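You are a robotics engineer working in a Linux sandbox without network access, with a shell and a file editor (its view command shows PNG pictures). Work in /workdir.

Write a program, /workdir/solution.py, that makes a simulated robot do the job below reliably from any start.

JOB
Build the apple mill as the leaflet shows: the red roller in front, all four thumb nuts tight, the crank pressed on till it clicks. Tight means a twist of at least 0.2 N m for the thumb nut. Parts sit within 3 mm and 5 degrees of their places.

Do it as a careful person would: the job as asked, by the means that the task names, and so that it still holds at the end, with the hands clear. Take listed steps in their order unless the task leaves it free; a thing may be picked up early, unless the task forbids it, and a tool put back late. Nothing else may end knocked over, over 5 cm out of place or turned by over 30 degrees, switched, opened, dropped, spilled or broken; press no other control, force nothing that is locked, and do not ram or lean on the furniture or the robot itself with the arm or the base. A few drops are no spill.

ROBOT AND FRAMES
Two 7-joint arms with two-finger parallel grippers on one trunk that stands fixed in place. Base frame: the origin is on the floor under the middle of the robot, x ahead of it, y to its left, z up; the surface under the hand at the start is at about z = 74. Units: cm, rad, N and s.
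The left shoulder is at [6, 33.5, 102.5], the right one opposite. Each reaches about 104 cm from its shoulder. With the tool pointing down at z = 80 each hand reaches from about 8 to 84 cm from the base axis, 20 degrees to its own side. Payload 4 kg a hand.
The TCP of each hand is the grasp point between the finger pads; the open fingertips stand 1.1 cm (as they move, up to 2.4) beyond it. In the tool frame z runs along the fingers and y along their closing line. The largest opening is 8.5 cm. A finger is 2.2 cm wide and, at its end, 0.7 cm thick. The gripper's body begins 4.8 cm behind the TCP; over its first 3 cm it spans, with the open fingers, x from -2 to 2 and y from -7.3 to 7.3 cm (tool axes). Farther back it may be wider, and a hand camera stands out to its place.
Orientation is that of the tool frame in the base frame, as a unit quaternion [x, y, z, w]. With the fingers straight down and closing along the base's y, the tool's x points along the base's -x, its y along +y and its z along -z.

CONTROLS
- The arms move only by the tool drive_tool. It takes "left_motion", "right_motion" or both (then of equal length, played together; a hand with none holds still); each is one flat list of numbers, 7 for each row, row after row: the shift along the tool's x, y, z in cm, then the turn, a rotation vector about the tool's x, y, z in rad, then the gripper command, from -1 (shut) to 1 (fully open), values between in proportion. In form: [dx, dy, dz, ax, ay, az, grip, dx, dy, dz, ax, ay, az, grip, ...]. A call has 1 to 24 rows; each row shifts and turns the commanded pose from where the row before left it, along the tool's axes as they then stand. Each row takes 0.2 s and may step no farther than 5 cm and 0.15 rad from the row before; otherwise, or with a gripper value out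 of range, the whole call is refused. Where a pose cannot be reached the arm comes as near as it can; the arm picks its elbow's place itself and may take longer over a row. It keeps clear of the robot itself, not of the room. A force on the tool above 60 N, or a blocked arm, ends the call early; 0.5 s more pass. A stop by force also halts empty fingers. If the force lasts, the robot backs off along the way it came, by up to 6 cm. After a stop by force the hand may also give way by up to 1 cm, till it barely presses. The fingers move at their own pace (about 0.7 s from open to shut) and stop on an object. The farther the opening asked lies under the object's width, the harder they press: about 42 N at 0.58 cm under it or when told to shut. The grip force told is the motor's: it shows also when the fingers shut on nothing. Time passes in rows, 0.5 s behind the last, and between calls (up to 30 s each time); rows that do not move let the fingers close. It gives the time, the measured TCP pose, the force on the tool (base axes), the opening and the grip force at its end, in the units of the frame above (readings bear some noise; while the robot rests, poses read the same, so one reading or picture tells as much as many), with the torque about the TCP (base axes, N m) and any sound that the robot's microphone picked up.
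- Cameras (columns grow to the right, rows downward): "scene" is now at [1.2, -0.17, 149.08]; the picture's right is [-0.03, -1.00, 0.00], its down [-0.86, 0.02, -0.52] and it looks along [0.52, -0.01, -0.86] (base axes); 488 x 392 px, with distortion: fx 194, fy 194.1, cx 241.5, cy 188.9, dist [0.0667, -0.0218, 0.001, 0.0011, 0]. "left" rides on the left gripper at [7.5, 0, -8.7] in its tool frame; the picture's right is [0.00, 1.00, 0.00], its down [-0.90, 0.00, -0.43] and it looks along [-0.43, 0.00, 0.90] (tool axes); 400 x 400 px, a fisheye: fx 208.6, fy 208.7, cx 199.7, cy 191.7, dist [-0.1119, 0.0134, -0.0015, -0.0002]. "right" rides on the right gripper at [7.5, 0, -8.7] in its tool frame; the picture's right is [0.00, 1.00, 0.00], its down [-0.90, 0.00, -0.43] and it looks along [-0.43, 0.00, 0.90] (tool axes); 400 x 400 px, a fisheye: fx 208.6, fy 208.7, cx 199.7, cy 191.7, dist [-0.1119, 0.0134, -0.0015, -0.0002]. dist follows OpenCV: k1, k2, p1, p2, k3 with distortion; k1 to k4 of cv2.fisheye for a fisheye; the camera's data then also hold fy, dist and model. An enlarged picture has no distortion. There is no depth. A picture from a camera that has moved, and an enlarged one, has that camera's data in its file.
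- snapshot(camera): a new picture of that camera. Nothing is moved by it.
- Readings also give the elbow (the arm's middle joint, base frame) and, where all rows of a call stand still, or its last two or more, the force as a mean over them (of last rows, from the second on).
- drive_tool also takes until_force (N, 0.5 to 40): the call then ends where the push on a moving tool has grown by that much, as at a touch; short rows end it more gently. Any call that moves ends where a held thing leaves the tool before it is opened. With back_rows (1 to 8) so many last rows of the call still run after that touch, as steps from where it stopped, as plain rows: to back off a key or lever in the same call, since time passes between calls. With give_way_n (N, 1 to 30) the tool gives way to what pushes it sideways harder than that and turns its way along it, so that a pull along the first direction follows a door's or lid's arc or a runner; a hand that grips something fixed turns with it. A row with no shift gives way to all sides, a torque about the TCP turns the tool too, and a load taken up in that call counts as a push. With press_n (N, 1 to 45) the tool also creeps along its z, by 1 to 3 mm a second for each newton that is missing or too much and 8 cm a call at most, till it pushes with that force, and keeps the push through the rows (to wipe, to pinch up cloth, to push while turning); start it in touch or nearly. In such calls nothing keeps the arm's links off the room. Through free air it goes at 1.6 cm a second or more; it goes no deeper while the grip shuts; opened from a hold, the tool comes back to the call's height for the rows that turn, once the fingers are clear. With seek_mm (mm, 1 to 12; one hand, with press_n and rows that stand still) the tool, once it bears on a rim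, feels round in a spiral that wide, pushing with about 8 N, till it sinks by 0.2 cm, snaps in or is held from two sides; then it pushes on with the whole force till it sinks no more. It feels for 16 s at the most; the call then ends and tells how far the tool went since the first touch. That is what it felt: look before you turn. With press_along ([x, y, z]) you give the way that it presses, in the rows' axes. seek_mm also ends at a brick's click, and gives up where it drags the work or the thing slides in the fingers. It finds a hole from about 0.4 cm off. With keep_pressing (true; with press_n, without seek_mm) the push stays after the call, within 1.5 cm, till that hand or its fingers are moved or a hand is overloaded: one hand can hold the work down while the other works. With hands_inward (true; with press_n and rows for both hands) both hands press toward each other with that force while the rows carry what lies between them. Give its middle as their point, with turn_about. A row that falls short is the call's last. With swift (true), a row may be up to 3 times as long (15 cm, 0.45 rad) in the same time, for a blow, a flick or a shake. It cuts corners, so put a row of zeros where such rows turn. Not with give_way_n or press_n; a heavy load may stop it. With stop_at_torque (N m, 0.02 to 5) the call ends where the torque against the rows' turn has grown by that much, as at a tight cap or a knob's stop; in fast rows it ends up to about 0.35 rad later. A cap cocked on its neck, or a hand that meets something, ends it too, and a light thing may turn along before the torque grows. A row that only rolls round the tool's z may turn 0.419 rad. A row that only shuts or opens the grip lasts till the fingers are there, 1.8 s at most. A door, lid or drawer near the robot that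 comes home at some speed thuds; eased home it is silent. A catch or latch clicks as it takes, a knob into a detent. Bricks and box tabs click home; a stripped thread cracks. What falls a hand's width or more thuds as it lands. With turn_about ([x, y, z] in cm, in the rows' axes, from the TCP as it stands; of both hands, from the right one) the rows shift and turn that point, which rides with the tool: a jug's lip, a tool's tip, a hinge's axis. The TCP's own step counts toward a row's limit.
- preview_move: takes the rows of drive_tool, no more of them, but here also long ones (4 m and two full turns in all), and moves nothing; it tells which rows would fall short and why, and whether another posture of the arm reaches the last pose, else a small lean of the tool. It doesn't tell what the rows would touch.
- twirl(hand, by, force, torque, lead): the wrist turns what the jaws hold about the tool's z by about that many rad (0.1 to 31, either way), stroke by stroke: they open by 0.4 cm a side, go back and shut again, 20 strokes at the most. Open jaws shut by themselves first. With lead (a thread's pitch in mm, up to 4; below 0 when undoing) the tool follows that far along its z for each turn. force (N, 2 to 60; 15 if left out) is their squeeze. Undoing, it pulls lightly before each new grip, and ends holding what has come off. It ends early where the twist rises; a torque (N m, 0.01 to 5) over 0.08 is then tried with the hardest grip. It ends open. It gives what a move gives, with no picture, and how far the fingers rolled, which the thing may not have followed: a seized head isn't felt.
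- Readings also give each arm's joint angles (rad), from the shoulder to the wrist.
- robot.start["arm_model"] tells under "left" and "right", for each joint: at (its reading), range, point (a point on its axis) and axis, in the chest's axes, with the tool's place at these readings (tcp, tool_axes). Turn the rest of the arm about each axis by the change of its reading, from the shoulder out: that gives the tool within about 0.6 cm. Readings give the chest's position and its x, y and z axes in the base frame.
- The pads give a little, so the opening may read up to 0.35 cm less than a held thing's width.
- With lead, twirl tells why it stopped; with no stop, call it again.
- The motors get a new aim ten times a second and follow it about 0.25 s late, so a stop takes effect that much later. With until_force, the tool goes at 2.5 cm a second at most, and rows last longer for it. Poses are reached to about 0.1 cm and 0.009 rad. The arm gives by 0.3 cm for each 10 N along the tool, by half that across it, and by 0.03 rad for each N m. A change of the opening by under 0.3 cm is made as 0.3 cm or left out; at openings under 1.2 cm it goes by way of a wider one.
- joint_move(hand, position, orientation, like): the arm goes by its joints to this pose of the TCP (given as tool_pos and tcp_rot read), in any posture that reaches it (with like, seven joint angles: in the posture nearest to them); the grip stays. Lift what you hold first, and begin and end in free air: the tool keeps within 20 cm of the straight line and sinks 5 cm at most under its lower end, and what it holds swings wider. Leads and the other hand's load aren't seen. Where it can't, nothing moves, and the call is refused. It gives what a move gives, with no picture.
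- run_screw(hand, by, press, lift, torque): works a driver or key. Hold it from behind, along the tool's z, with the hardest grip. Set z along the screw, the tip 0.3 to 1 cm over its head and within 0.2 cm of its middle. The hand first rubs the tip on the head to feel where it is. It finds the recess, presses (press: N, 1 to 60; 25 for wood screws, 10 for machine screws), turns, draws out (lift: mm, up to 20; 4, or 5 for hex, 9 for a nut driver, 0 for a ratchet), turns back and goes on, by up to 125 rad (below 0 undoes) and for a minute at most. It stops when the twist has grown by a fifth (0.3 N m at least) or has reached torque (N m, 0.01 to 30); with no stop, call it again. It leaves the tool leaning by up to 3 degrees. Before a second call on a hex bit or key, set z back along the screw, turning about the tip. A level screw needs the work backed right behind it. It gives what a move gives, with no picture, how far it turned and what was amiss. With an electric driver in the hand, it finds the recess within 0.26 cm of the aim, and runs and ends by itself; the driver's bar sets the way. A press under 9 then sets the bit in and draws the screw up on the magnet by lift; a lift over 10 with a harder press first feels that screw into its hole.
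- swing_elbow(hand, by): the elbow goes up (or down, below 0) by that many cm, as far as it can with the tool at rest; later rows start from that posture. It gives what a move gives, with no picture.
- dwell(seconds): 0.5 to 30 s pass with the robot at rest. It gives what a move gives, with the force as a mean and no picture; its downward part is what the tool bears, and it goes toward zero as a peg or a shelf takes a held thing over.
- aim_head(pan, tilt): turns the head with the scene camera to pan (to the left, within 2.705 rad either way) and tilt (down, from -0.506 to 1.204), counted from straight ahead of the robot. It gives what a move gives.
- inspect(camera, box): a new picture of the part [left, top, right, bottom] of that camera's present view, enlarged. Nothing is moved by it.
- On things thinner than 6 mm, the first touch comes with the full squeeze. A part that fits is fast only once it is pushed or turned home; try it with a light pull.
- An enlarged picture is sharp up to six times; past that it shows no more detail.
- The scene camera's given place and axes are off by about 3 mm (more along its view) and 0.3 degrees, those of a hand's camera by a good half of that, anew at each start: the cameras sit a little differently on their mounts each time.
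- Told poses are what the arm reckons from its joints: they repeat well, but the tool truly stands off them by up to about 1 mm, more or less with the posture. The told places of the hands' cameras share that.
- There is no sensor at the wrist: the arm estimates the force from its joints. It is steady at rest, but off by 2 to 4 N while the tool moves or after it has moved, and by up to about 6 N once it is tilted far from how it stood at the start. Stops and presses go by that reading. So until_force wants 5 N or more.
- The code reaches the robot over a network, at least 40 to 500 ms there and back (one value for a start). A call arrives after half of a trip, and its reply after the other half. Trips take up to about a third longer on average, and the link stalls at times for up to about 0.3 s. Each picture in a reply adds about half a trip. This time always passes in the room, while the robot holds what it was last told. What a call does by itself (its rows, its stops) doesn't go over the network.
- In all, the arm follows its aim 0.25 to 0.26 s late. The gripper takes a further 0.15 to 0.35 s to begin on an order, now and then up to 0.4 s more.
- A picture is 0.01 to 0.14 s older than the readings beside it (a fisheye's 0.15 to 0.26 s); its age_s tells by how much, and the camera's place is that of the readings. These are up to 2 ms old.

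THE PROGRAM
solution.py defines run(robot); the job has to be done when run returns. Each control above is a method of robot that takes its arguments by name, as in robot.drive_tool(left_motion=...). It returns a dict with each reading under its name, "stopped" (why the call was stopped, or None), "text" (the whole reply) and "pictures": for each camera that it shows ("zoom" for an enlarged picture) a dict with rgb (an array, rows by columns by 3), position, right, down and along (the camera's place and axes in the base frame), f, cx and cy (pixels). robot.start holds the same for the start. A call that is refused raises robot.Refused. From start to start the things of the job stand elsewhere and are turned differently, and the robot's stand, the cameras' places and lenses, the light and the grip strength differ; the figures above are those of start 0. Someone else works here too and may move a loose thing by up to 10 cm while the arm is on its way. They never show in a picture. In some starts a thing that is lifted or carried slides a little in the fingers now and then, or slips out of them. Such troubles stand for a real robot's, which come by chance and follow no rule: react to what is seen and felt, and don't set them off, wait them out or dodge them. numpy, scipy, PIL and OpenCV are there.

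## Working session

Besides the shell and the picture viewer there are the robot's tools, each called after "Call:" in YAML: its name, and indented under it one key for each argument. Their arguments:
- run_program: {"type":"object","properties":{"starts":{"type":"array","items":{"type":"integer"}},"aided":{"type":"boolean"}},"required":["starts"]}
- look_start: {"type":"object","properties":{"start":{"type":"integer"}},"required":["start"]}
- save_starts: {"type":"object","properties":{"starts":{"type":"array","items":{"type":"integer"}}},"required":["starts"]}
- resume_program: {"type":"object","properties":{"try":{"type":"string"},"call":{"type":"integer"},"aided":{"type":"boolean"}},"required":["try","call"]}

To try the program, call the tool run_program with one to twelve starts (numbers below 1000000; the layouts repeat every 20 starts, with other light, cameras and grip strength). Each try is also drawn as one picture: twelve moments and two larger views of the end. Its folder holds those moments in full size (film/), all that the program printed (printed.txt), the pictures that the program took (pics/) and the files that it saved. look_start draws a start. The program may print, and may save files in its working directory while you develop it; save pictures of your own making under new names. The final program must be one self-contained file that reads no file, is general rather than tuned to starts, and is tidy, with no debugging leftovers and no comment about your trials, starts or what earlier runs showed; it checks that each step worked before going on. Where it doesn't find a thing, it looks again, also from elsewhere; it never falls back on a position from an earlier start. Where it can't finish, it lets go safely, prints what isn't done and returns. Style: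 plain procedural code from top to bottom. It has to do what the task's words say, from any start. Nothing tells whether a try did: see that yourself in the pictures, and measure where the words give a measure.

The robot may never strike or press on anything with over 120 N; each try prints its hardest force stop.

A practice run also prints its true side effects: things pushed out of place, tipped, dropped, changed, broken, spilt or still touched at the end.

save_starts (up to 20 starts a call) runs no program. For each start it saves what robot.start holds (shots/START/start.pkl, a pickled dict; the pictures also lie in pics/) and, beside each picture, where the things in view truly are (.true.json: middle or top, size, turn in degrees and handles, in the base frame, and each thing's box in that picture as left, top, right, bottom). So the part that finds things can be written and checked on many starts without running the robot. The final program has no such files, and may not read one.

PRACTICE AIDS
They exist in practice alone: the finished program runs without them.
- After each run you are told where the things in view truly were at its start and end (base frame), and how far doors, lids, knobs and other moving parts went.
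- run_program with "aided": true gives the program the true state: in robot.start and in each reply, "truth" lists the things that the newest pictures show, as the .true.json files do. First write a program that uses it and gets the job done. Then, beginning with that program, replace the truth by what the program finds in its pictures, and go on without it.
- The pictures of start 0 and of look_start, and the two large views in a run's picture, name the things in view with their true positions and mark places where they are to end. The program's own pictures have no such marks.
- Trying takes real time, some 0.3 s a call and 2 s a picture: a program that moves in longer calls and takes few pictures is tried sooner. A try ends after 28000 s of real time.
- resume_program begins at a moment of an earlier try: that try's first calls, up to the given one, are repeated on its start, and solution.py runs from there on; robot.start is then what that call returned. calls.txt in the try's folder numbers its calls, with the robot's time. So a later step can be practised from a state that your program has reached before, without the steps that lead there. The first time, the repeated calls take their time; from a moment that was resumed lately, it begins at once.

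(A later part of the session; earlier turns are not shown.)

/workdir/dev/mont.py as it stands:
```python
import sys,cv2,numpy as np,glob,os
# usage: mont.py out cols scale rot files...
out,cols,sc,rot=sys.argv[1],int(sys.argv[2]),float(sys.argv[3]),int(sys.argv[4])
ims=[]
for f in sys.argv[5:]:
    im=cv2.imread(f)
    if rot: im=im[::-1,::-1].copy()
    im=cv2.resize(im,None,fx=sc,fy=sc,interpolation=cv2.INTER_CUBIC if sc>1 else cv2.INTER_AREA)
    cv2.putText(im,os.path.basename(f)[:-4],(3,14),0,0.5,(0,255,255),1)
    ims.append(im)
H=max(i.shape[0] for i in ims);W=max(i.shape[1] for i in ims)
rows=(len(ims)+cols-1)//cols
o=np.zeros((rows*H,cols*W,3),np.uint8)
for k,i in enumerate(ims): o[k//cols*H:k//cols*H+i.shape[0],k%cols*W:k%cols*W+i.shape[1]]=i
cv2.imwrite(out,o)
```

View /workdir/runs/029_start37/film.png

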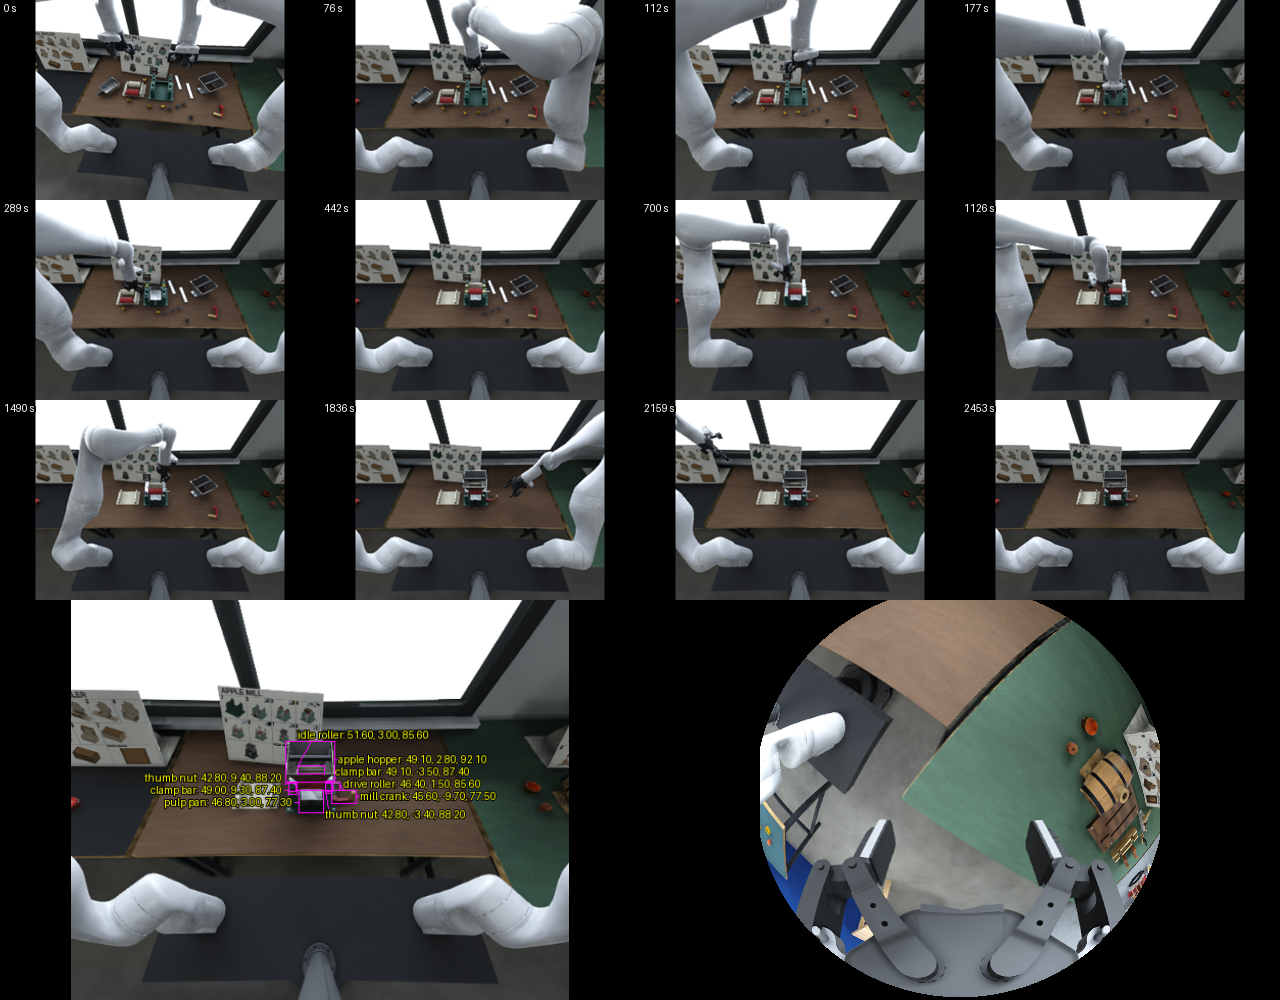

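```bash
cd /workdir && ls runs/029_start37/*over.jpg runs/029_start37/*lookcrank.jpg | head -30; python3 dev/mont.py /tmp/m.png 3 0.75 0 runs/029_start37/530_over.jpg runs/029_start37/550_lookcrank.jpg runs/029_start37/582_lookcrank.jpg runs/029_start45/24*_over.jpg 2>&1 | tail -1; ls runs/029_start45/*over.jpg | head -3;  cat src/25_parts.py
```

```text
runs/029_start37/1003_over.jpg
runs/029_start37/1007_over.jpg
runs/029_start37/1012_over.jpg
runs/029_start37/1022_over.jpg
runs/029_start37/1032_over.jpg
runs/029_start37/1036_over.jpg
runs/029_start37/1042_over.jpg
runs/029_start37/1046_over.jpg
runs/029_start37/1052_over.jpg
runs/029_start37/499_lookcrank.jpg
runs/029_start37/517_lookcrank.jpg
runs/029_start37/530_over.jpg
runs/029_start37/545_over.jpg
runs/029_start37/550_lookcrank.jpg
runs/029_start37/555_over.jpg
runs/029_start37/572_over.jpg
runs/029_start37/576_over.jpg
runs/029_start37/582_lookcrank.jpg
runs/029_start37/588_over.jpg
runs/029_start37/608_over.jpg
runs/029_start37/612_over.jpg
runs/029_start37/616_lookcrank.jpg
runs/029_start37/620_over.jpg
runs/029_start37/637_over.jpg
runs/029_start37/641_over.jpg
runs/029_start37/645_over.jpg
runs/029_start37/649_over.jpg
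runs/029_start37/655_lookcrank.jpg
runs/029_start37/661_over.jpg
runs/029_start37/679_over.jpg
runs/029_start45/093_over.jpg
runs/029_start45/245_over.jpg
runs/029_start45/249_over.jpg
# ---------------------------------------------------------------- the parts, in their axes as they sit in the mill

UP = np.array([0.0, 0.0, 1.0])


def frame_shape():
    s = new_shape(0.25)
    add_box(s, -8.97, 8.97, -9.97, 9.97, 0, 0.78, lines=False)
    add_loop(s, rectangle(-8.97, 8.97, -9.97, 9.97, 0.78))
    add_box(s, 6.7, 7.7, -5.1, 5.1, 0.8, 3.8)
    for side in (-1, 1):
        add_box(s, -7.53, 7.53, side * 5.1, side * 7.7, 0.8, 11.0)
        for end in (-1, 1):
            add_loop(s, rectangle(end * 1.35, end * 3.85, side * 5.55, side * 7.25, 11.0))
            add_rod(s, (end * 6.2, side * 6.4, 11.0), (end * 6.2, side * 6.4, 12.25), 0.79)
            add_rod(s, (end * 6.2, side * 6.4, 12.25), (end * 6.2, side * 6.4, 14.1), 0.3, (False, False))
    return finished(s, colour="green", level=6.0, period=360, rests=[pose()])


def rack_shape():
    s = new_shape(0.3)
    add_box(s, -6.15, 6.15, -8.9, 8.9, 0, 0.55)
    for side in (-1, 1):
        for x0, x1 in ((-6.0, -4.5), (-3.3, 3.3), (4.5, 6.0)):
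            add_box(s, x0, x1, side * 5.9, side * 6.9, 0.55, 3.6)
    return finished(s)


def leaflet_shape():
    s = new_shape(0.5)
    face = np.array([[0, -21, 0.2], [0, 21, 0.2], [14.6, 21, 26.6], [14.6, -21, 26.6]])
    add_solid(s, np.vstack([face, face[2:] * [1.32, 1, 0]]))
    add_loop(s, face)
    return finished(s, colour="bright", level=0.0, period=360, rests=[pose()], patches=[face])


def rounded(half_x, half_y, radius, z):
    angles = np.radians([0, 45, 90, 90, 135, 180, 180, 225, 270, 270, 315, 360])
    signs = np.repeat([(1, 1), (-1, 1), (-1, -1), (1, -1)], 3, axis=0)
    flat = signs * [half_x - radius, half_y - radius] + radius * np.column_stack([np.cos(angles), np.sin(angles)])
    return np.column_stack([flat, np.full(12, z)])


def add_walls(shape, foot, rim, thickness):
    for i in range(len(rim)):
        outer = np.array([foot[i - 1], foot[i], rim[i - 1], rim[i]])
        add_solid(shape, np.vstack([outer, outer - thickness * np.sign(outer) * [1, 1, 0]]))


def pan_shape():
    s = new_shape(0.25)
    rim = rounded(6.49, 4.78, 0.65, 4.94)
    corners = [0, 2, 3, 5, 6, 8, 9, 11]
    add_walls(s, rim[corners] * [1, 1, 0], rim[corners], 0.25)
    add_box(s, -6.2, 6.2, -4.5, 4.5, 0, 0.2, lines=False)
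    add_loop(s, rim)
    add_loop(s, rounded(6.49, 4.78, 0.65, 0.3))
    s["spacing"] = 0.08
    add_box(s, -10.92, -6.5, -1.07, 1.07, 3.2, 4.58)
    return finished(s, colour="grey", level=4.9, period=360, rests=[pose()], patches=[rim, s["solids"][-1]["corners"]])


def block_shape():
    s = new_shape(0.1)
    half = [(1.19, 0), (1.19, 2.59), (0.69, 2.59), (0.545, 2.44), (0.545, 1.4)]
    face = np.array([(x, 0.785, z) for x, z in half + [(-x, z) for x, z in half[::-1]]])
    back = face * [1, -1, 1]
    add_loop(s, face)
    add_loop(s, back)
    for a, b in zip(face, back):
        add_line(s, a, b)
    add_box(s, -1.19, 1.19, -0.785, 0.785, 0, 1.4, lines=False)
    for horn in (slice(0, 5), slice(5, 10)):
        add_solid(s, np.vstack([face[horn], back[horn]]))
    rests = [pose(), pose((0, 1.3, 0.8), roll=90), pose((-1.3, 0, 1.2), pitch=90), pose((0, 0, 2.6), roll=180)]
    return finished(s, colour="brass", level=1.6, period=180, rests=rests)


def roller_shape(colour, right_end):
    s = new_shape(0.2)
    add_rod(s, (0, -4.77, 0), (0, 4.77, 0), 2.3)
    s["spacing"] = 0.1
    add_rod(s, (0, 4.77, 0), (0, 7.75, 0), 0.49, (False, True))
    add_rod(s, (0, -4.77, 0), (0, right_end, 0), 0.49, (False, True))
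    return finished(s, colour=colour, level=2.7, period=180 if colour == "bright" else 360,
                    rests=[pose((0, 0, 2.25))], patches=[s["solids"][0]["corners"]])


def bar_shape():
    s = new_shape(0.15)
    add_box(s, -7.5, 7.5, -1.1, 1.1, 0, 1.0)
    add_rod(s, (0, 0, 1.0), (0, 0, 2.05), 0.39, (False, False))
    for end in (-1, 1):
        add_ring(s, np.array([end * 6.2, 0, 1.0]), UP, 0.345)
    return finished(s, colour="bright", level=1.0, period=180, rests=[pose()])


def nut_shape():
    s = new_shape(0.1)
    add_rod(s, (0, 0, 0.45), (0, 0, 1.68), 1.33)
    add_rod(s, (0, 0, 0), (0, 0, 0.45), 0.8, (True, False))
    for z in (0, 1.68):
        add_ring(s, z * UP, UP, 0.33)
    rests = [pose(), pose((0, 1.05, 1.3), roll=90), pose((0, 0, 1.68), roll=180)]
    return finished(s, colour="dark", level=1.4, period=0, rests=rests)


def hopper_shape():
    s = new_shape(0.25)
    foot, rim = rectangle(-3.95, 3.95, -5.07, 5.07, 0.9), rectangle(-7.15, 7.15, -7.53, 7.53, 9.52)
    add_walls(s, foot, rim, 0.12)
    add_loop(s, rim)
    add_loop(s, rim - 0.14 * np.sign(rim) * [1, 1, 0])
    add_loop(s, foot)
    for a, b in zip(foot, rim):
        add_line(s, a, b)
    add_box(s, -0.77, 0.77, -6.88, 6.88, 8.0, 9.38)
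    for side in (-1, 1):
        add_box(s, -3, 3, side * 5.3, side * 7.7, 0, 0.35)
        add_ring(s, np.array([0, side * 6.4, 0.35]), UP, 0.5)
    return finished(s, colour="grey", level=9.5, period=180, rests=[pose()], patches=[rim])


def crank_shape():
    s = new_shape(0.12)
    add_rod(s, (0, 0, 0), (0, -2.2, 0), 1.295)
    add_box(s, 1.15, 7.97, -0.76, -0.02, -0.72, 0.72)
    patches = [solid["corners"] for solid in s["solids"]]
    add_rod(s, (6.9, -0.76, 0), (6.9, -5.72, 0), 0.93)
    add_ring(s, np.zeros(3), (0, 1, 0), 0.67)
    add_ring(s, np.array([0, -2.4, 0]), (0, 1, 0), 1.08)
    rests = [pose(roll=-90), pose((0, 0, 1.3), pitch=2.9), pose((0, 0, 1.3), pitch=2.9, roll=180)]
    return finished(s, colour="red", level=1.2, period=360, rests=rests, patches=patches)


SHAPES = {"frame": frame_shape(), "rack": rack_shape(), "leaflet": leaflet_shape(), "pan": pan_shape(),
          "block": block_shape(), "white roller": roller_shape("bright", -7.75),
          "red roller": roller_shape("red", -10.45), "bar": bar_shape(), "nut": nut_shape(),
          "hopper": hopper_shape(), "crank": crank_shape()}


def fingertip(gap):
    """How far the fingertips stand beyond the TCP at this opening."""
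    return 2.4 - 5.7 * (1 - np.sqrt(1 - ((gap / 2 - 0.6) / 5.7) ** 2))


@lru_cache(maxsize=None)
def gripper_shape(gap):
    """The hand with its camera and wrist, in the tool's axes."""
    s = new_shape(0.5)
    tip, half = fingertip(gap), gap / 2
    for side in (-1, 1):
        add_box(s, -1.1, 1.1, side * half, side * (half + 0.75), tip - 3.8, tip, lines=False)
        add_box(s, -0.9, 0.9, side * (half + 0.7), side * (half + 1.35), tip - 3.8, tip - 0.6, lines=False)
        link = [(half + 0.05, tip - 3.8), (half + 1.4, tip - 3.6), (half + 3.1, tip - 4.4),
                (6.2 + 0.13 * gap, tip - 9.0), (4.0, -10.0), (half * 0.45 + 0.05, -6.0)]
        add_solid(s, [(x * (1.45 if z > tip - 5 else 2.0), side * y, z) for y, z in link for x in (-1, 1)])
    add_solid(s, [(x, side * y, z) for x in (-2, 2) for side in (-1, 1) for y, z in ((2.4, -4.8), (4.2, -8), (3.8, -10.5))])
    add_solid(s, np.vstack([circle(z * UP, UP, r, 10) for z, r in ((-10.0, 4.0), (-16.0, 4.9), (-35.0, 4.9))]))
    add_box(s, -5.5, -2.9, -1.8, 1.8, -12.1, -8.3, lines=False)
    sight = list(s["solids"])
    add_box(s, 3.5, 9.6, -1.3, 1.3, -12.5, -8.2, lines=False)
    add_box(s, 3.5, 7.7, -4.7, 4.7, -16.2, -13.6, lines=False)
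    return finished(s, sight=dict(solids=sight))
```

```bash
cd /workdir && cat src/10_geometry.py src/20_shapes.py src/30_fit.py src/40_find.py
```

```text
# ---------------------------------------------------------------- poses and cameras

def pose(p=(0, 0, 0), yaw=0.0, pitch=0.0, roll=0.0):
    """A 4 x 4 pose from a place and turns in degrees about z, then y, then x."""
    T = np.eye(4)
    T[:3, :3] = Rotation.from_euler("ZYX", [yaw, pitch, roll], degrees=True).as_matrix()
    T[:3, 3] = p
    return T


def small_move(v):
    """The pose of a shift v[:3] and a rotation vector v[3:]."""
    T = np.eye(4)
    T[:3, :3] = Rotation.from_rotvec(v[3:]).as_matrix()
    T[:3, 3] = v[:3]
    return T


def as_move(T):
    return np.r_[T[:3, 3], Rotation.from_matrix(T[:3, :3]).as_rotvec()]


def carry(T, points):
    return np.asarray(points, float) @ T[:3, :3].T + T[:3, 3]


def shifted(T, by):
    return pose(by) @ T


def unit(v):
    v = np.asarray(v, float)
    return v / np.maximum(norm(v, axis=-1, keepdims=True), 1e-9)


def yaw_of(T):
    return np.degrees(np.arctan2(T[1, 0], T[0, 0]))


def view_of(picture):
    """A picture with its lens, its camera's pose and a smoothed copy for finding edges."""
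    u, _, vt = np.linalg.svd(np.column_stack([picture[k] for k in ("right", "down", "along")]))
    T = pose(picture["position"])
    T[:3, :3] = u @ vt
    image = cv2.GaussianBlur(picture["rgb"].astype(np.float32), (0, 0), 0.8)
    return dict(picture, T=T, image=image)


def project(view, points):
    x, y, z = carry(inv(view["T"]), np.atleast_2d(points)).T
    if view.get("model") == "fisheye":
        r = np.hypot(x, y) + 1e-9
        angle = np.minimum(np.arctan2(r, z), 1.5)
        bent = angle * np.polyval(np.r_[view["dist"][::-1], 1], angle ** 2) / r
        a, b = x * bent, y * bent
    else:
        a, b = x / np.maximum(z, 0.05), y / np.maximum(z, 0.05)
        if "dist" in view:
            r2 = np.minimum(a * a + b * b, 3.0)
            bent = 1 + view["dist"][0] * r2 + view["dist"][1] * r2 ** 2
            a, b = a * bent, b * bent
    return np.column_stack([view["cx"] + view["f"] * a, view["cy"] + view.get("fy", view["f"]) * b])


def in_picture(view, pixels, margin=2):
    rows, columns = view["rgb"].shape[:2]
    return np.all((pixels >= margin) & (pixels <= [columns - 1 - margin, rows - 1 - margin]), axis=-1)


def colours_at(image, pixels):
    flat = pixels.reshape(-1, pixels.shape[-2], 2).astype(np.float32)
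    got = cv2.remap(image, flat[..., 0], flat[..., 1], cv2.INTER_LINEAR, borderMode=cv2.BORDER_REPLICATE)
    return got.reshape(pixels.shape[:-1] + image.shape[2:])
# ---------------------------------------------------------------- shapes

def new_shape(spacing):
    """Edge points with their directions, round rods, convex solids, and points on the solids' edges."""
    return dict(spacing=spacing, edges=np.zeros((0, 6)), rods=np.zeros((0, 7)), solids=[], skin=np.zeros((0, 3)))


def spread(a, b, spacing):
    n = int(norm(np.subtract(b, a)) / spacing + 0.6137) or 1
    return np.asarray(a) + np.outer((np.arange(n) + 0.5) / n, np.subtract(b, a))


def add_line(shape, a, b):
    points = spread(a, b, shape["spacing"])
    along = np.tile(unit(np.subtract(b, a)), (len(points), 1))
    shape["edges"] = np.vstack([shape["edges"], np.hstack([points, along])])


def add_loop(shape, corners):
    for a, b in zip(corners, np.roll(corners, -1, axis=0)):
        add_line(shape, a, b)


def rectangle(x0, x1, y0, y1, z):
    return np.array([[x0, y0, z], [x1, y0, z], [x1, y1, z], [x0, y1, z]], float)


def circle(middle, axis, radius, n):
    u = unit(np.cross(axis, [0.48, 0.6, 0.64]))
    angles = np.arange(n) * 2 * np.pi / n
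    return middle + radius * (np.outer(np.cos(angles), u) + np.outer(np.sin(angles), np.cross(unit(axis), u)))


def add_ring(shape, middle, axis, radius):
    points = circle(middle, axis, radius, max(12, int(6.2832 * radius / shape["spacing"])))
    along = unit(np.cross(axis, points - middle))
    shape["edges"] = np.vstack([shape["edges"], np.hstack([points, along])])


def add_solid(shape, corners):
    corners = np.asarray(corners, float)
    hull = ConvexHull(corners)
    planes = hull.equations[np.unique(hull.equations.round(4) + 0.0, axis=0, return_index=True)[1]]
    on_plane = np.abs(corners @ planes[:, :3].T + planes[:, 3]) < 1e-3
    pairs = np.argwhere(np.triu(on_plane.astype(int) @ on_plane.T.astype(int), 1) >= 2)
    shape["skin"] = np.vstack([shape["skin"], corners] + [spread(corners[i], corners[j], 0.5) for i, j in pairs])
    shape["solids"].append(dict(planes=planes, corners=corners, low=corners.min(axis=0), high=corners.max(axis=0)))


def add_prism(shape, foot, top, lines=True):
    add_solid(shape, np.vstack([foot, top]))
    if lines:
        add_loop(shape, foot)
        add_loop(shape, top)
        for a, b in zip(foot, top):
            add_line(shape, a, b)


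def add_box(shape, x0, x1, y0, y1, z0, z1, lines=True):
    add_prism(shape, rectangle(x0, x1, y0, y1, z0), rectangle(x0, x1, y0, y1, z1), lines)


def add_rod(shape, a, b, radius, rings=(True, True)):
    axis = unit(np.subtract(b, a))
    points = spread(a, b, shape["spacing"])
    shape["rods"] = np.vstack([shape["rods"], np.hstack([points, np.tile(np.r_[axis, radius], (len(points), 1))])])
    add_solid(shape, np.vstack([circle(end, axis, radius, 12) for end in (a, b)]))
    for end, wanted in zip((a, b), rings):
        if wanted:
            add_ring(shape, np.array(end, float), axis, radius)


def outline(shape, eye):
    """Edge points and directions of a shape as seen from eye, in the shape's own axes."""
    at, axis, radius = shape["rods"][:, :3], shape["rods"][:, 3:6], shape["rods"][:, 6:]
    across = np.cross(axis, eye - at)
    near = np.minimum(radius / (norm(across, axis=1, keepdims=True) + 1e-9), 1.0)
    at = at + radius * near * np.cross(unit(across), axis)
    side = radius * np.sqrt(1 - near ** 2) * unit(across)
    edges = np.vstack([shape["edges"], np.hstack([at + side, axis]), np.hstack([at - side, axis])])
    return edges[:, :3], edges[:, 3:]


def hidden(shape, T, eye, points):
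    """Which points the shape at pose T hides from eye."""
    eye, points = carry(inv(T), eye), carry(inv(T), points)
    out = np.zeros(len(points), bool)
    for solid in shape["solids"]:
        planes = solid["planes"]
        height = points @ planes[:, :3].T + planes[:, 3] + 0.012
        rate = (eye - points) @ planes[:, :3].T
        cross = -height / np.where(np.abs(rate) < 1e-9, 1e-9, rate)
        enter = np.where(rate < 0, cross, 0).max(axis=1)
        leave = np.where(rate >= 0, cross, 1).min(axis=1)
        out |= np.maximum(enter, 0) < np.minimum(leave, 1)
    return out


def nearest(shape, points, limit):
    """How far the nearest of these points, in the shape's own axes, stays from it; limit at the most."""
    least = limit
    for solid in shape["solids"]:
        margin = max(least, 0.0)
        close = points[np.all((points > solid["low"] - margin) & (points < solid["high"] + margin), axis=1)]
        if len(close):
            least = min(least, (close @ solid["planes"][:, :3].T + solid["planes"][:, 3]).max(axis=1).min())
    return least


def near_points(points, shape, limit):
    low, high = shape["corners"].min(axis=0) - max(limit, 0.0), shape["corners"].max(axis=0) + max(limit, 0.0)
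    return points[np.all((points > low) & (points < high), axis=1)]


def gap_between(one, at, other, other_at, limit):
    """The clearance between two shapes, limit at the most."""
    if norm(at[:3, 3] - other_at[:3, 3]) > one["radius"] + other["radius"] + limit:
        return limit
    relative = inv(other_at) @ at
    limit = nearest(other, near_points(carry(relative, one["skin"]), other, limit), limit)
    return nearest(one, near_points(carry(inv(relative), other["skin"]), one, limit), limit)


def finished(shape, **facts):
    corners = np.vstack([solid["corners"] for solid in shape["solids"]])
    return dict(shape, corners=corners, size=np.ptp(corners, axis=0), radius=norm(corners, axis=1).max(), **facts)
# ---------------------------------------------------------------- fitting shapes to pictures

def seen_edges(shape, T, view, blockers):
    """The unhidden edge points of a shape: own places, pixels and normals in the picture."""
    eye = view["T"][:3, 3]
    own, along = outline(shape, carry(inv(T), eye))
    points = carry(T, own)
    pixels = project(view, points)
    keep = np.flatnonzero(in_picture(view, pixels, 3))
    for other, at in [(shape, T)] + list(blockers) + view.get("blockers", []):
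        keep = keep[~hidden(other, at, eye, points[keep])]
    tangent = unit(project(view, points[keep] + 0.01 * along[keep] @ T[:3, :3].T) - pixels[keep])
    return own[keep], pixels[keep], tangent[:, ::-1] * [1, -1]


def edge_profile(view, pixels, normals, reach):
    """Steps along each normal, and how fast the colour changes at each of them."""
    steps = np.arange(-reach - 1, reach + 1.01, 0.5)
    across = pixels[:, None] + steps[None, :, None] * normals[:, None]
    tangent = (normals[:, ::-1] * [1, -1])[:, None]
    colours = sum(colours_at(view["image"], across + k * tangent) for k in (-2, -1, 0, 1, 2)) / 5
    return steps[1:-1], norm(colours[:, 2:] - colours[:, :-2], axis=2)


def edge_offsets(view, pixels, normals, reach):
    """How far along its normal each point's best edge lies, and a weight for it."""
    steps, slope = edge_profile(view, pixels, normals, reach)
    mid = slope[:, 1:-1]
    peak = (mid >= slope[:, :-2]) & (mid > slope[:, 2:]) & (mid > 2.0)
    worth = np.where(peak, np.sqrt(mid) * np.exp(-(steps[1:-1] / reach) ** 2), 0)
    k, i = worth.argmax(axis=1) + 1, np.arange(len(pixels))
    a, b, c = slope[i, k - 1], slope[i, k], slope[i, k + 1]
    found = worth.max(axis=1) > 0
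    offset = steps[k] + 0.25 * (a - c) / np.minimum(a - 2 * b + c, -1e-6)
    return np.where(found, offset, reach), np.where(found, b ** 2 / (b ** 2 + 36), 0)


def fit(shape, T, views, slack, blockers=(), reaches=(8, 5, 3, 2, 2), axes=None, expected=None):
    """Pulls a shape's edges onto those in the pictures.

    slack holds the spread allowed about the expected pose, along and about the given axes (else the base's).
    Gives the pose, the share of its edges that are confirmed, and how many edge points were seen."""
    expected = T if expected is None else expected
    axes = pose(expected[:3, 3]) if axes is None else axes
    inner = inv(axes) @ expected
    move, prior = as_move(inv(axes) @ T @ inv(inner)), 4.0 / np.square(slack)
    for reach in reaches:
        rates, offsets, weights = [], [], []
        for view in views:
            own, pixels, normals = seen_edges(shape, T, view, blockers)
            if len(own):
                offset, weight = edge_offsets(view, pixels, normals, reach)
                nudged = [project(view, carry(axes @ small_move(move + 1e-4 * e) @ inner, own)) for e in np.eye(6)]
                rates.append(np.column_stack([((p - pixels) * normals).sum(axis=1) / 1e-4 for p in nudged]))
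                offsets.append(offset)
                weights.append(weight)
        if sum(map(len, offsets)) < 8:
            return T, 0.0, 0
        rate, offset, weight, step = np.vstack(rates), np.concatenate(offsets), np.concatenate(weights), np.zeros(6)
        for width in reach * np.array([1, 0.7, 0.5, 0.4, 0.35, 0.35]):
            w = weight / (1 + ((offset - rate @ step) / width) ** 2) ** 2
            step = np.linalg.solve(rate.T @ (rate * w[:, None]) + np.diag(prior), rate.T @ (w * offset) - prior * move)
        move = move + step
        T = axes @ small_move(move) @ inner
    return T, float(np.mean(weight * (np.abs(offset - rate @ step) < 1.2))), len(offset)


def align(shape, T, view, turns, reach, blockers=()):
    """A coarse search over turns about the vertical and shifts of the picture; gives the best pose and score."""
    grid = np.arange(-reach, reach + 0.1, 1.5)
    shifts = np.stack(np.meshgrid(grid, grid), axis=-1).reshape(-1, 2)
    best = (T, 0.0)
    for turn in turns:
        turned = pose(T[:3, 3], turn) @ pose(-T[:3, 3]) @ T
        own, pixels, normals = seen_edges(shape, turned, view, blockers)
        if len(own) < 8:
            continue
        every = slice(None, None, len(own) // 250 + 1)
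        steps, slope = edge_profile(view, pixels[every], normals[every], 1.5 * reach + 1)
        worth = cv2.GaussianBlur(slope ** 2 / (slope ** 2 + 36), (7, 1), 1.5)
        index = np.rint((normals[every] @ shifts.T - steps[0]) * 2).astype(int)
        scores = np.take_along_axis(worth, index, axis=1).mean(axis=0)
        if scores.max() > best[1]:
            middle = carry(turned, own).mean(axis=0)
            depth = (middle - view["T"][:3, 3]) @ view["T"][:3, 2]
            best = (shifted(turned, view["T"][:3, :2] @ shifts[scores.argmax()] * depth / view["f"]), scores.max())
    return best
# ---------------------------------------------------------------- finding parts

def ramp(values, low, high):
    return np.clip((values - low) / (high - low), 0, 1)


def table_colour(view, middle):
    """The colour of the bare table in a picture."""
    grid = np.mgrid[-24:34:1.0, -58:58:1.0].reshape(2, -1).T
    pixels = project(view, np.column_stack([grid, np.zeros(len(grid))]) + middle)
    colours = np.log(colours_at(view["image"], pixels[in_picture(view, pixels)][None])[0] + 4)
    redness = colours[:, 0] - colours[:, 2]
    low, high = np.percentile(redness, [55, 90])
    return np.exp(np.median(colours[(redness >= low) & (redness <= high)], axis=0))


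def colour_mask(view, colour):
    """How much each pixel looks like this colour, judged against the table's."""
    red, green, blue = np.log((view["image"] + 4) / view["table"]).transpose(2, 0, 1)
    warm, yellow = red - green, green - blue
    if colour == "green":
        return ramp(-warm, 0.33, 0.55)
    if colour == "red":
        return ramp(warm, 0.25, 0.5) * ramp(-yellow, -0.25, -0.05)
    if colour == "brass":
        return ramp(yellow, 0.2, 0.45)
    grey = ramp(-warm - yellow, 0.12, 0.3) * ramp(warm, -0.7, -0.55)
    if colour == "bright":
        return grey * ramp(green, 0.0, 0.35)
    if colour == "dark":
        return np.maximum(grey * ramp(-green, -0.7, -0.4), ramp(-green, 0.9, 1.3) * ramp(-yellow, -0.15, 0))
    return grey


def paint(canvas, polygons):
    for polygon in polygons:
        hull = cv2.convexHull(np.clip(polygon * 8, -1e5, 1e5).astype(np.int32))
        cv2.fillConvexPoly(canvas, hull, 1.0, cv2.LINE_8, 3)
    return canvas


def patches_of(shape):
    return shape.get("patches") or [solid["corners"] for solid in shape["solids"]]


def covered(view, things):
    """The pixels that these things take up."""
    canvas = np.zeros(view["rgb"].shape[:2], np.float32)
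    for shape, T in things:
        ahead = [c for c in (carry(T, solid["corners"]) for solid in shape["solids"])
                 if (carry(inv(view["T"]), c)[:, 2] > 0.5).any()]
        paint(canvas, [project(view, corners) for corners in ahead])
    return canvas


def colour_match(shape, T, view, mask, known):
    """The share of a shape's pixels that have its colour, less part of that share around it."""
    inside = paint(np.zeros_like(mask), [project(view, carry(T, patch)) for patch in patches_of(shape)])
    width = int(0.5 * view["f"] / norm(T[:3, 3] - view["T"][:3, 3])) + 2
    whole = cv2.dilate(covered(view, [(shape, T)]), np.ones((3, 3), np.uint8))
    around = (cv2.dilate(whole, np.ones((2 * width + 1,) * 2, np.uint8)) - whole) * (1 - known)
    inside *= 1 - known
    return (mask * inside).sum() / (inside.sum() + 20) - 0.6 * (mask * around).sum() / (around.sum() + 20)


def silhouette_peaks(shape, rest, view, mask, middle, half, least=0.3):
    """Where on the table, and turned how, a resting shape covers the colour mask best."""
    scale = 3.0 if shape["radius"] < 4 else 2.0 if shape["radius"] < 9 else 1.0
    level, eye = middle[2] + shape["level"], view["T"][:3, 3]
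    pad = int((shape["radius"] + 2.5) * scale)
    xs, ys = [c + np.arange(-int(h * scale) - pad, int(h * scale) + pad + 1) / scale for c, h in zip(middle, half)]
    grid = np.stack(np.broadcast_arrays(xs[None, :], ys[:, None], level), axis=-1)
    pixels = project(view, grid.reshape(-1, 3)).reshape(len(ys), len(xs), 2)
    flat = colours_at(cv2.GaussianBlur(mask, (0, 0), 1.0), pixels) * in_picture(view, pixels).astype(np.float32)
    period = shape["period"] if rest[2, 2] > 0.9 or rest[2, 2] < -0.9 else 360
    turns = np.arange(0, max(period, 1), 30 if shape["radius"] < 4 else 7.5)
    scores = []
    for turn in turns:
        masks = []
        for patches in (patches_of(shape), [solid["corners"] for solid in shape["solids"]]):
            rays = [carry(pose(middle, turn) @ rest, patch) - eye for patch in patches]
            outlines = [(eye + ray * (level - eye[2]) / ray[:, 2:] - middle)[:, :2] * scale + pad for ray in rays]
            masks.append(paint(np.zeros((2 * pad + 1,) * 2, np.float32), outlines))
        inside, whole = masks[0], np.maximum(*masks)
        around = cv2.dilate(whole, np.ones((5, 5), np.uint8)) - whole
        scores.append(cv2.matchTemplate(flat, inside / inside.sum() - 0.8 * around / around.sum(), cv2.TM_CCORR))
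    best, which = np.max(scores, axis=0), np.argmax(scores, axis=0)
    peaks = np.argwhere((best > least) & (best >= cv2.dilate(best, np.ones((7, 7), np.uint8))))
    peaks = sorted(peaks, key=lambda peak: -best[tuple(peak)])[:7]
    return [pose((xs[j + pad], ys[i + pad], middle[2]), turns[which[i, j]]) @ rest for i, j in peaks]


def onto_level(T, view, z):
    """The pose slid along the camera's ray till its origin has this height."""
    ray = T[:3, 3] - view["T"][:3, 3]
    return shifted(T, ray * (z - T[2, 3]) / ray[2])


def settle_on_table(shape, T, view, mask, known, blockers):
    """Refines a rough resting pose; gives a score for the match, and the pose."""
    pixels_per_cm = view["f"] / norm(T[:3, 3] - view["T"][:3, 3])
    turns = np.arange(-24, 25, 8) if shape["radius"] < 4 else np.arange(-7.5, 8, 2.5)
    if shape["period"] == 0 and abs(T[2, 2]) > 0.9:
        turns = [0]
    start, _ = align(shape, T, view, turns, min(pixels_per_cm * (0.4 + 0.1 * shape["radius"]), 18), blockers)
    start = onto_level(start, view, T[2, 3])
    T, edges, _ = max((fit(shape, start, [view], (1, 1, 0.01, 1e-3, 1e-3, 0.3), blockers, reaches)
                       for reaches in ((5, 3, 2), (10, 8, 5, 3, 2))), key=lambda result: result[1])
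    in_view = in_picture(view, project(view, carry(T, shape["skin"]))).mean()
    return edges * colour_match(shape, T, view, mask, known) * min(1.0, in_view / 0.8), T


def detect(kind, view, middle, half, blockers, rests=None, guesses=()):
    """The resting poses of a kind of part within half of middle in a picture, with scores, the best first."""
    shape = SHAPES[kind]
    known = covered(view, list(blockers) + view.get("blockers", []))
    mask = colour_mask(view, shape["colour"]) * (1 - known)
    starts = [T for rest in rests or shape["rests"] for T in silhouette_peaks(shape, rest, view, mask, middle, half)]
    if kind in ("pan", "red roller"):
        starts += [T @ pose(yaw=180) for T in starts]
    found = [settle_on_table(shape, T, view, mask, known, blockers) for T in starts + list(guesses)]
    return sorted(found, key=lambda item: -item[0])
```

```bash
cd /workdir && python3 dev/mont.py /tmp/m.png 3 0.8 0 runs/029_start37/530_over.jpg runs/029_start37/550_lookcrank.jpg runs/029_start37/545_over.jpg runs/029_start45/245_over.jpg runs/029_start45/249_over.jpg runs/029_start37/582_lookcrank.jpg; awk -F'[][|]' '$2>=222 && $2<=255' runs/029_start45/log.txt | cut -c1-200; echo; awk -F'[][|]' '$2>=630 && $2<=720' runs/029_start40/log.txt | cut -c1-220
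```

```text
[223|422]     drive_tool | stopped in row 12 (left hand): TOUCH
[225|426] plan block left  [ -0.62   0.     4.11   0.   165.     0.  ] 4.0 -2.0
[227|432]     joint_move | q [ 0.07  0.71  0.    1.49 -0.01  1.05  1.12]
[231|437] look block [0.69 0.68 0.61 0.33] [ 0.06 -0.08  0.    0.   -0.02  0.55]
[234|444] gripped 1.6 1.6 [ 0.04 -0.02 -0.01 -0.04  0.07  0.12]
[237|447]    wide 0.59 0.63 [-0.05 -0.02  0.11  0.35 -1.77  0.12]
[239|454]     drive_tool | heard: thud / stopped in row 6 (left hand): the held thing left the tool; the commanded pose is now the measured one
[239|454] MISHAP the block slipped out of the fingers
[242|460]     joint_move | q [ 0.53  0.72 -0.04  0.97 -0.31  1.53  1.81]
[245|463] found block 0.66 [  45.     -0.43   76.72  -25.7  -178.15   -0.  ]
[245|463] MISHAP there is no way to grip the block
[249|476] found block 0.76 [  46.14   -0.82   75.32 -115.94   21.27  115.94]
[249|476] MISHAP there is no way to grip the block
[253|508] found block 0.78 [  46.13   -0.82   75.32 -115.91   21.32  115.91]
[253|508] MISHAP there is no way to grip the block

[631|1824]     joint_move | q [-0.04  0.48 -0.03  2.24 -0.42  0.34 -0.95]
[633|1828]     joint_move | q [-0.58  0.98  0.    1.84 -0.83  1.25 -0.28]
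[635|1832]     drive_tool | stopped in row 12 (right hand): TOUCH
[637|1834] plan crank right  [ -0.68  -3.04   0.    29.58 110.4  110.4 ] 5.0 -2.6
[642|1842] look crank [0.54 0.54 0.16 0.15] [ 0.11  0.02  0.14  0.    0.01 -0.34]
[645|1850] gripped 2.61 2.6 [-0.   -0.01  0.06  0.19 -0.26 -0.28]
[648|1852]    wide 0.67 0.68 [-0.02  0.    0.05  0.29 -1.2   0.03]
[650|1856]     joint_move | stopped (right hand): the held thing left the tool; the commanded pose is now the measured one / q [-0.29  0.78 -0.43  1.51 -0.21  1.24  0.72]
[650|1856] MISHAP the crank slipped out of the fingers
[652|1861]     joint_move | q [ 0.02  0.08 -0.06  1.96 -0.29  0.84  0.87]
[655|1863] found crank 0.85 [ 54.33 -29.3   75.2   53.31 169.02  -1.35]
[655|1863] plan crank right aside [  6.8   -4.39  -1.92 -25.68 -21.25 -86.98] 4.3 -2.4
[660|1874] look crank [0.52 0.52 0.15 0.14] [-0.02 -0.07  0.15 -0.    0.   -0.32]
[663|1881] gripped 1.88 1.9 [-0.02  0.06  0.02 -0.07  0.08 -0.03]
[668|1893]     joint_move | q [-0.41  1.16  0.03  1.24 -0.97  1.43  2.46]
[670|1897]     drive_tool | stopped in row 12 (right hand): TOUCH
[672|1900] plan crank left  [-1.31 -2.51  0.   45.48 97.52 97.52] 5.0 5.2
[674|1904]     joint_move | q [-0.68  0.62  0.01  1.52 -0.49  1.42  2.05]
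[678|1914]     joint_move | q [ 0.24 -0.22 -0.28  2.06  0.16  0.96  1.22]
[680|1919]     joint_move | q [ 1.28  0.94 -0.04  0.87  0.94  1.21  1.54]
[683|1922] look crank [0.42 0.42 0.29 0.21] [0.49 0.02 0.   0.   0.   0.03]
[686|1929] gripped 2.61 2.6 [ 0.03  0.02  0.04 -0.04 -0.07 -0.09]
[689|1932]    wide 0.56 0.63 [ 0.16  0.01 -0.3  -0.2   0.11 -0.39]
[692|1941]     joint_move | q [ 1.2   1.15  0.04  0.67  0.72  1.58 -1.3 ]
[694|1946]     joint_move | q [ 1.16  1.15  0.04  0.54  0.68  1.93 -2.82]
[697|1948]    wide 0.5 0.69 [ 0.11 -0.   -0.24 -0.42  0.04 -0.54]
[697|1948]    frame [-0.05  0.03  0.01]
[697|1948] held 0.69 [ 0.  0.  0.  0.  0. -0.] TRUE [-0.13 -0.16  0.17] yaw 0.0 tilt 90
[697|1948] off [-0.18 -0.11  0.07 -0.29 -0.45  0.08]
[702|1952]    wide 0.68 0.68 [ 0.01 -0.   -0.   -0.11 -0.02  0.02]
[702|1952]    frame [-0.06  0.03  0.01]
[702|1952] held 0.68 [ 0.   -0.   -0.   -0.07 -0.03  0.01] TRUE [-0.12 -0.16  0.11] yaw 0.0 tilt 90
[702|1952] off [-0.07  0.    0.06  0.12  0.    0.05]
[705|1957] down [-0.02  0.19  0.    0.17  0.07 -0.33] [ 1.6 -3.4 -4.3]
[706|1959] press 16.0 [  -3.26  -11.28   12.61 -101.88 -121.86  -69.44] [  6.8 -15.7  -6.3]
[707|1960]     drive_tool | heard: snap
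[707|1960] press 24.0 [  -3.24  -11.16   12.64 -102.67 -122.39  -69.04] [  6.3 -21.   -5.5]
[713|1968] MISHAP the arm found no way
[716|1971] MISHAP the arm found no way
[719|1975] MISHAP the arm found no way
```

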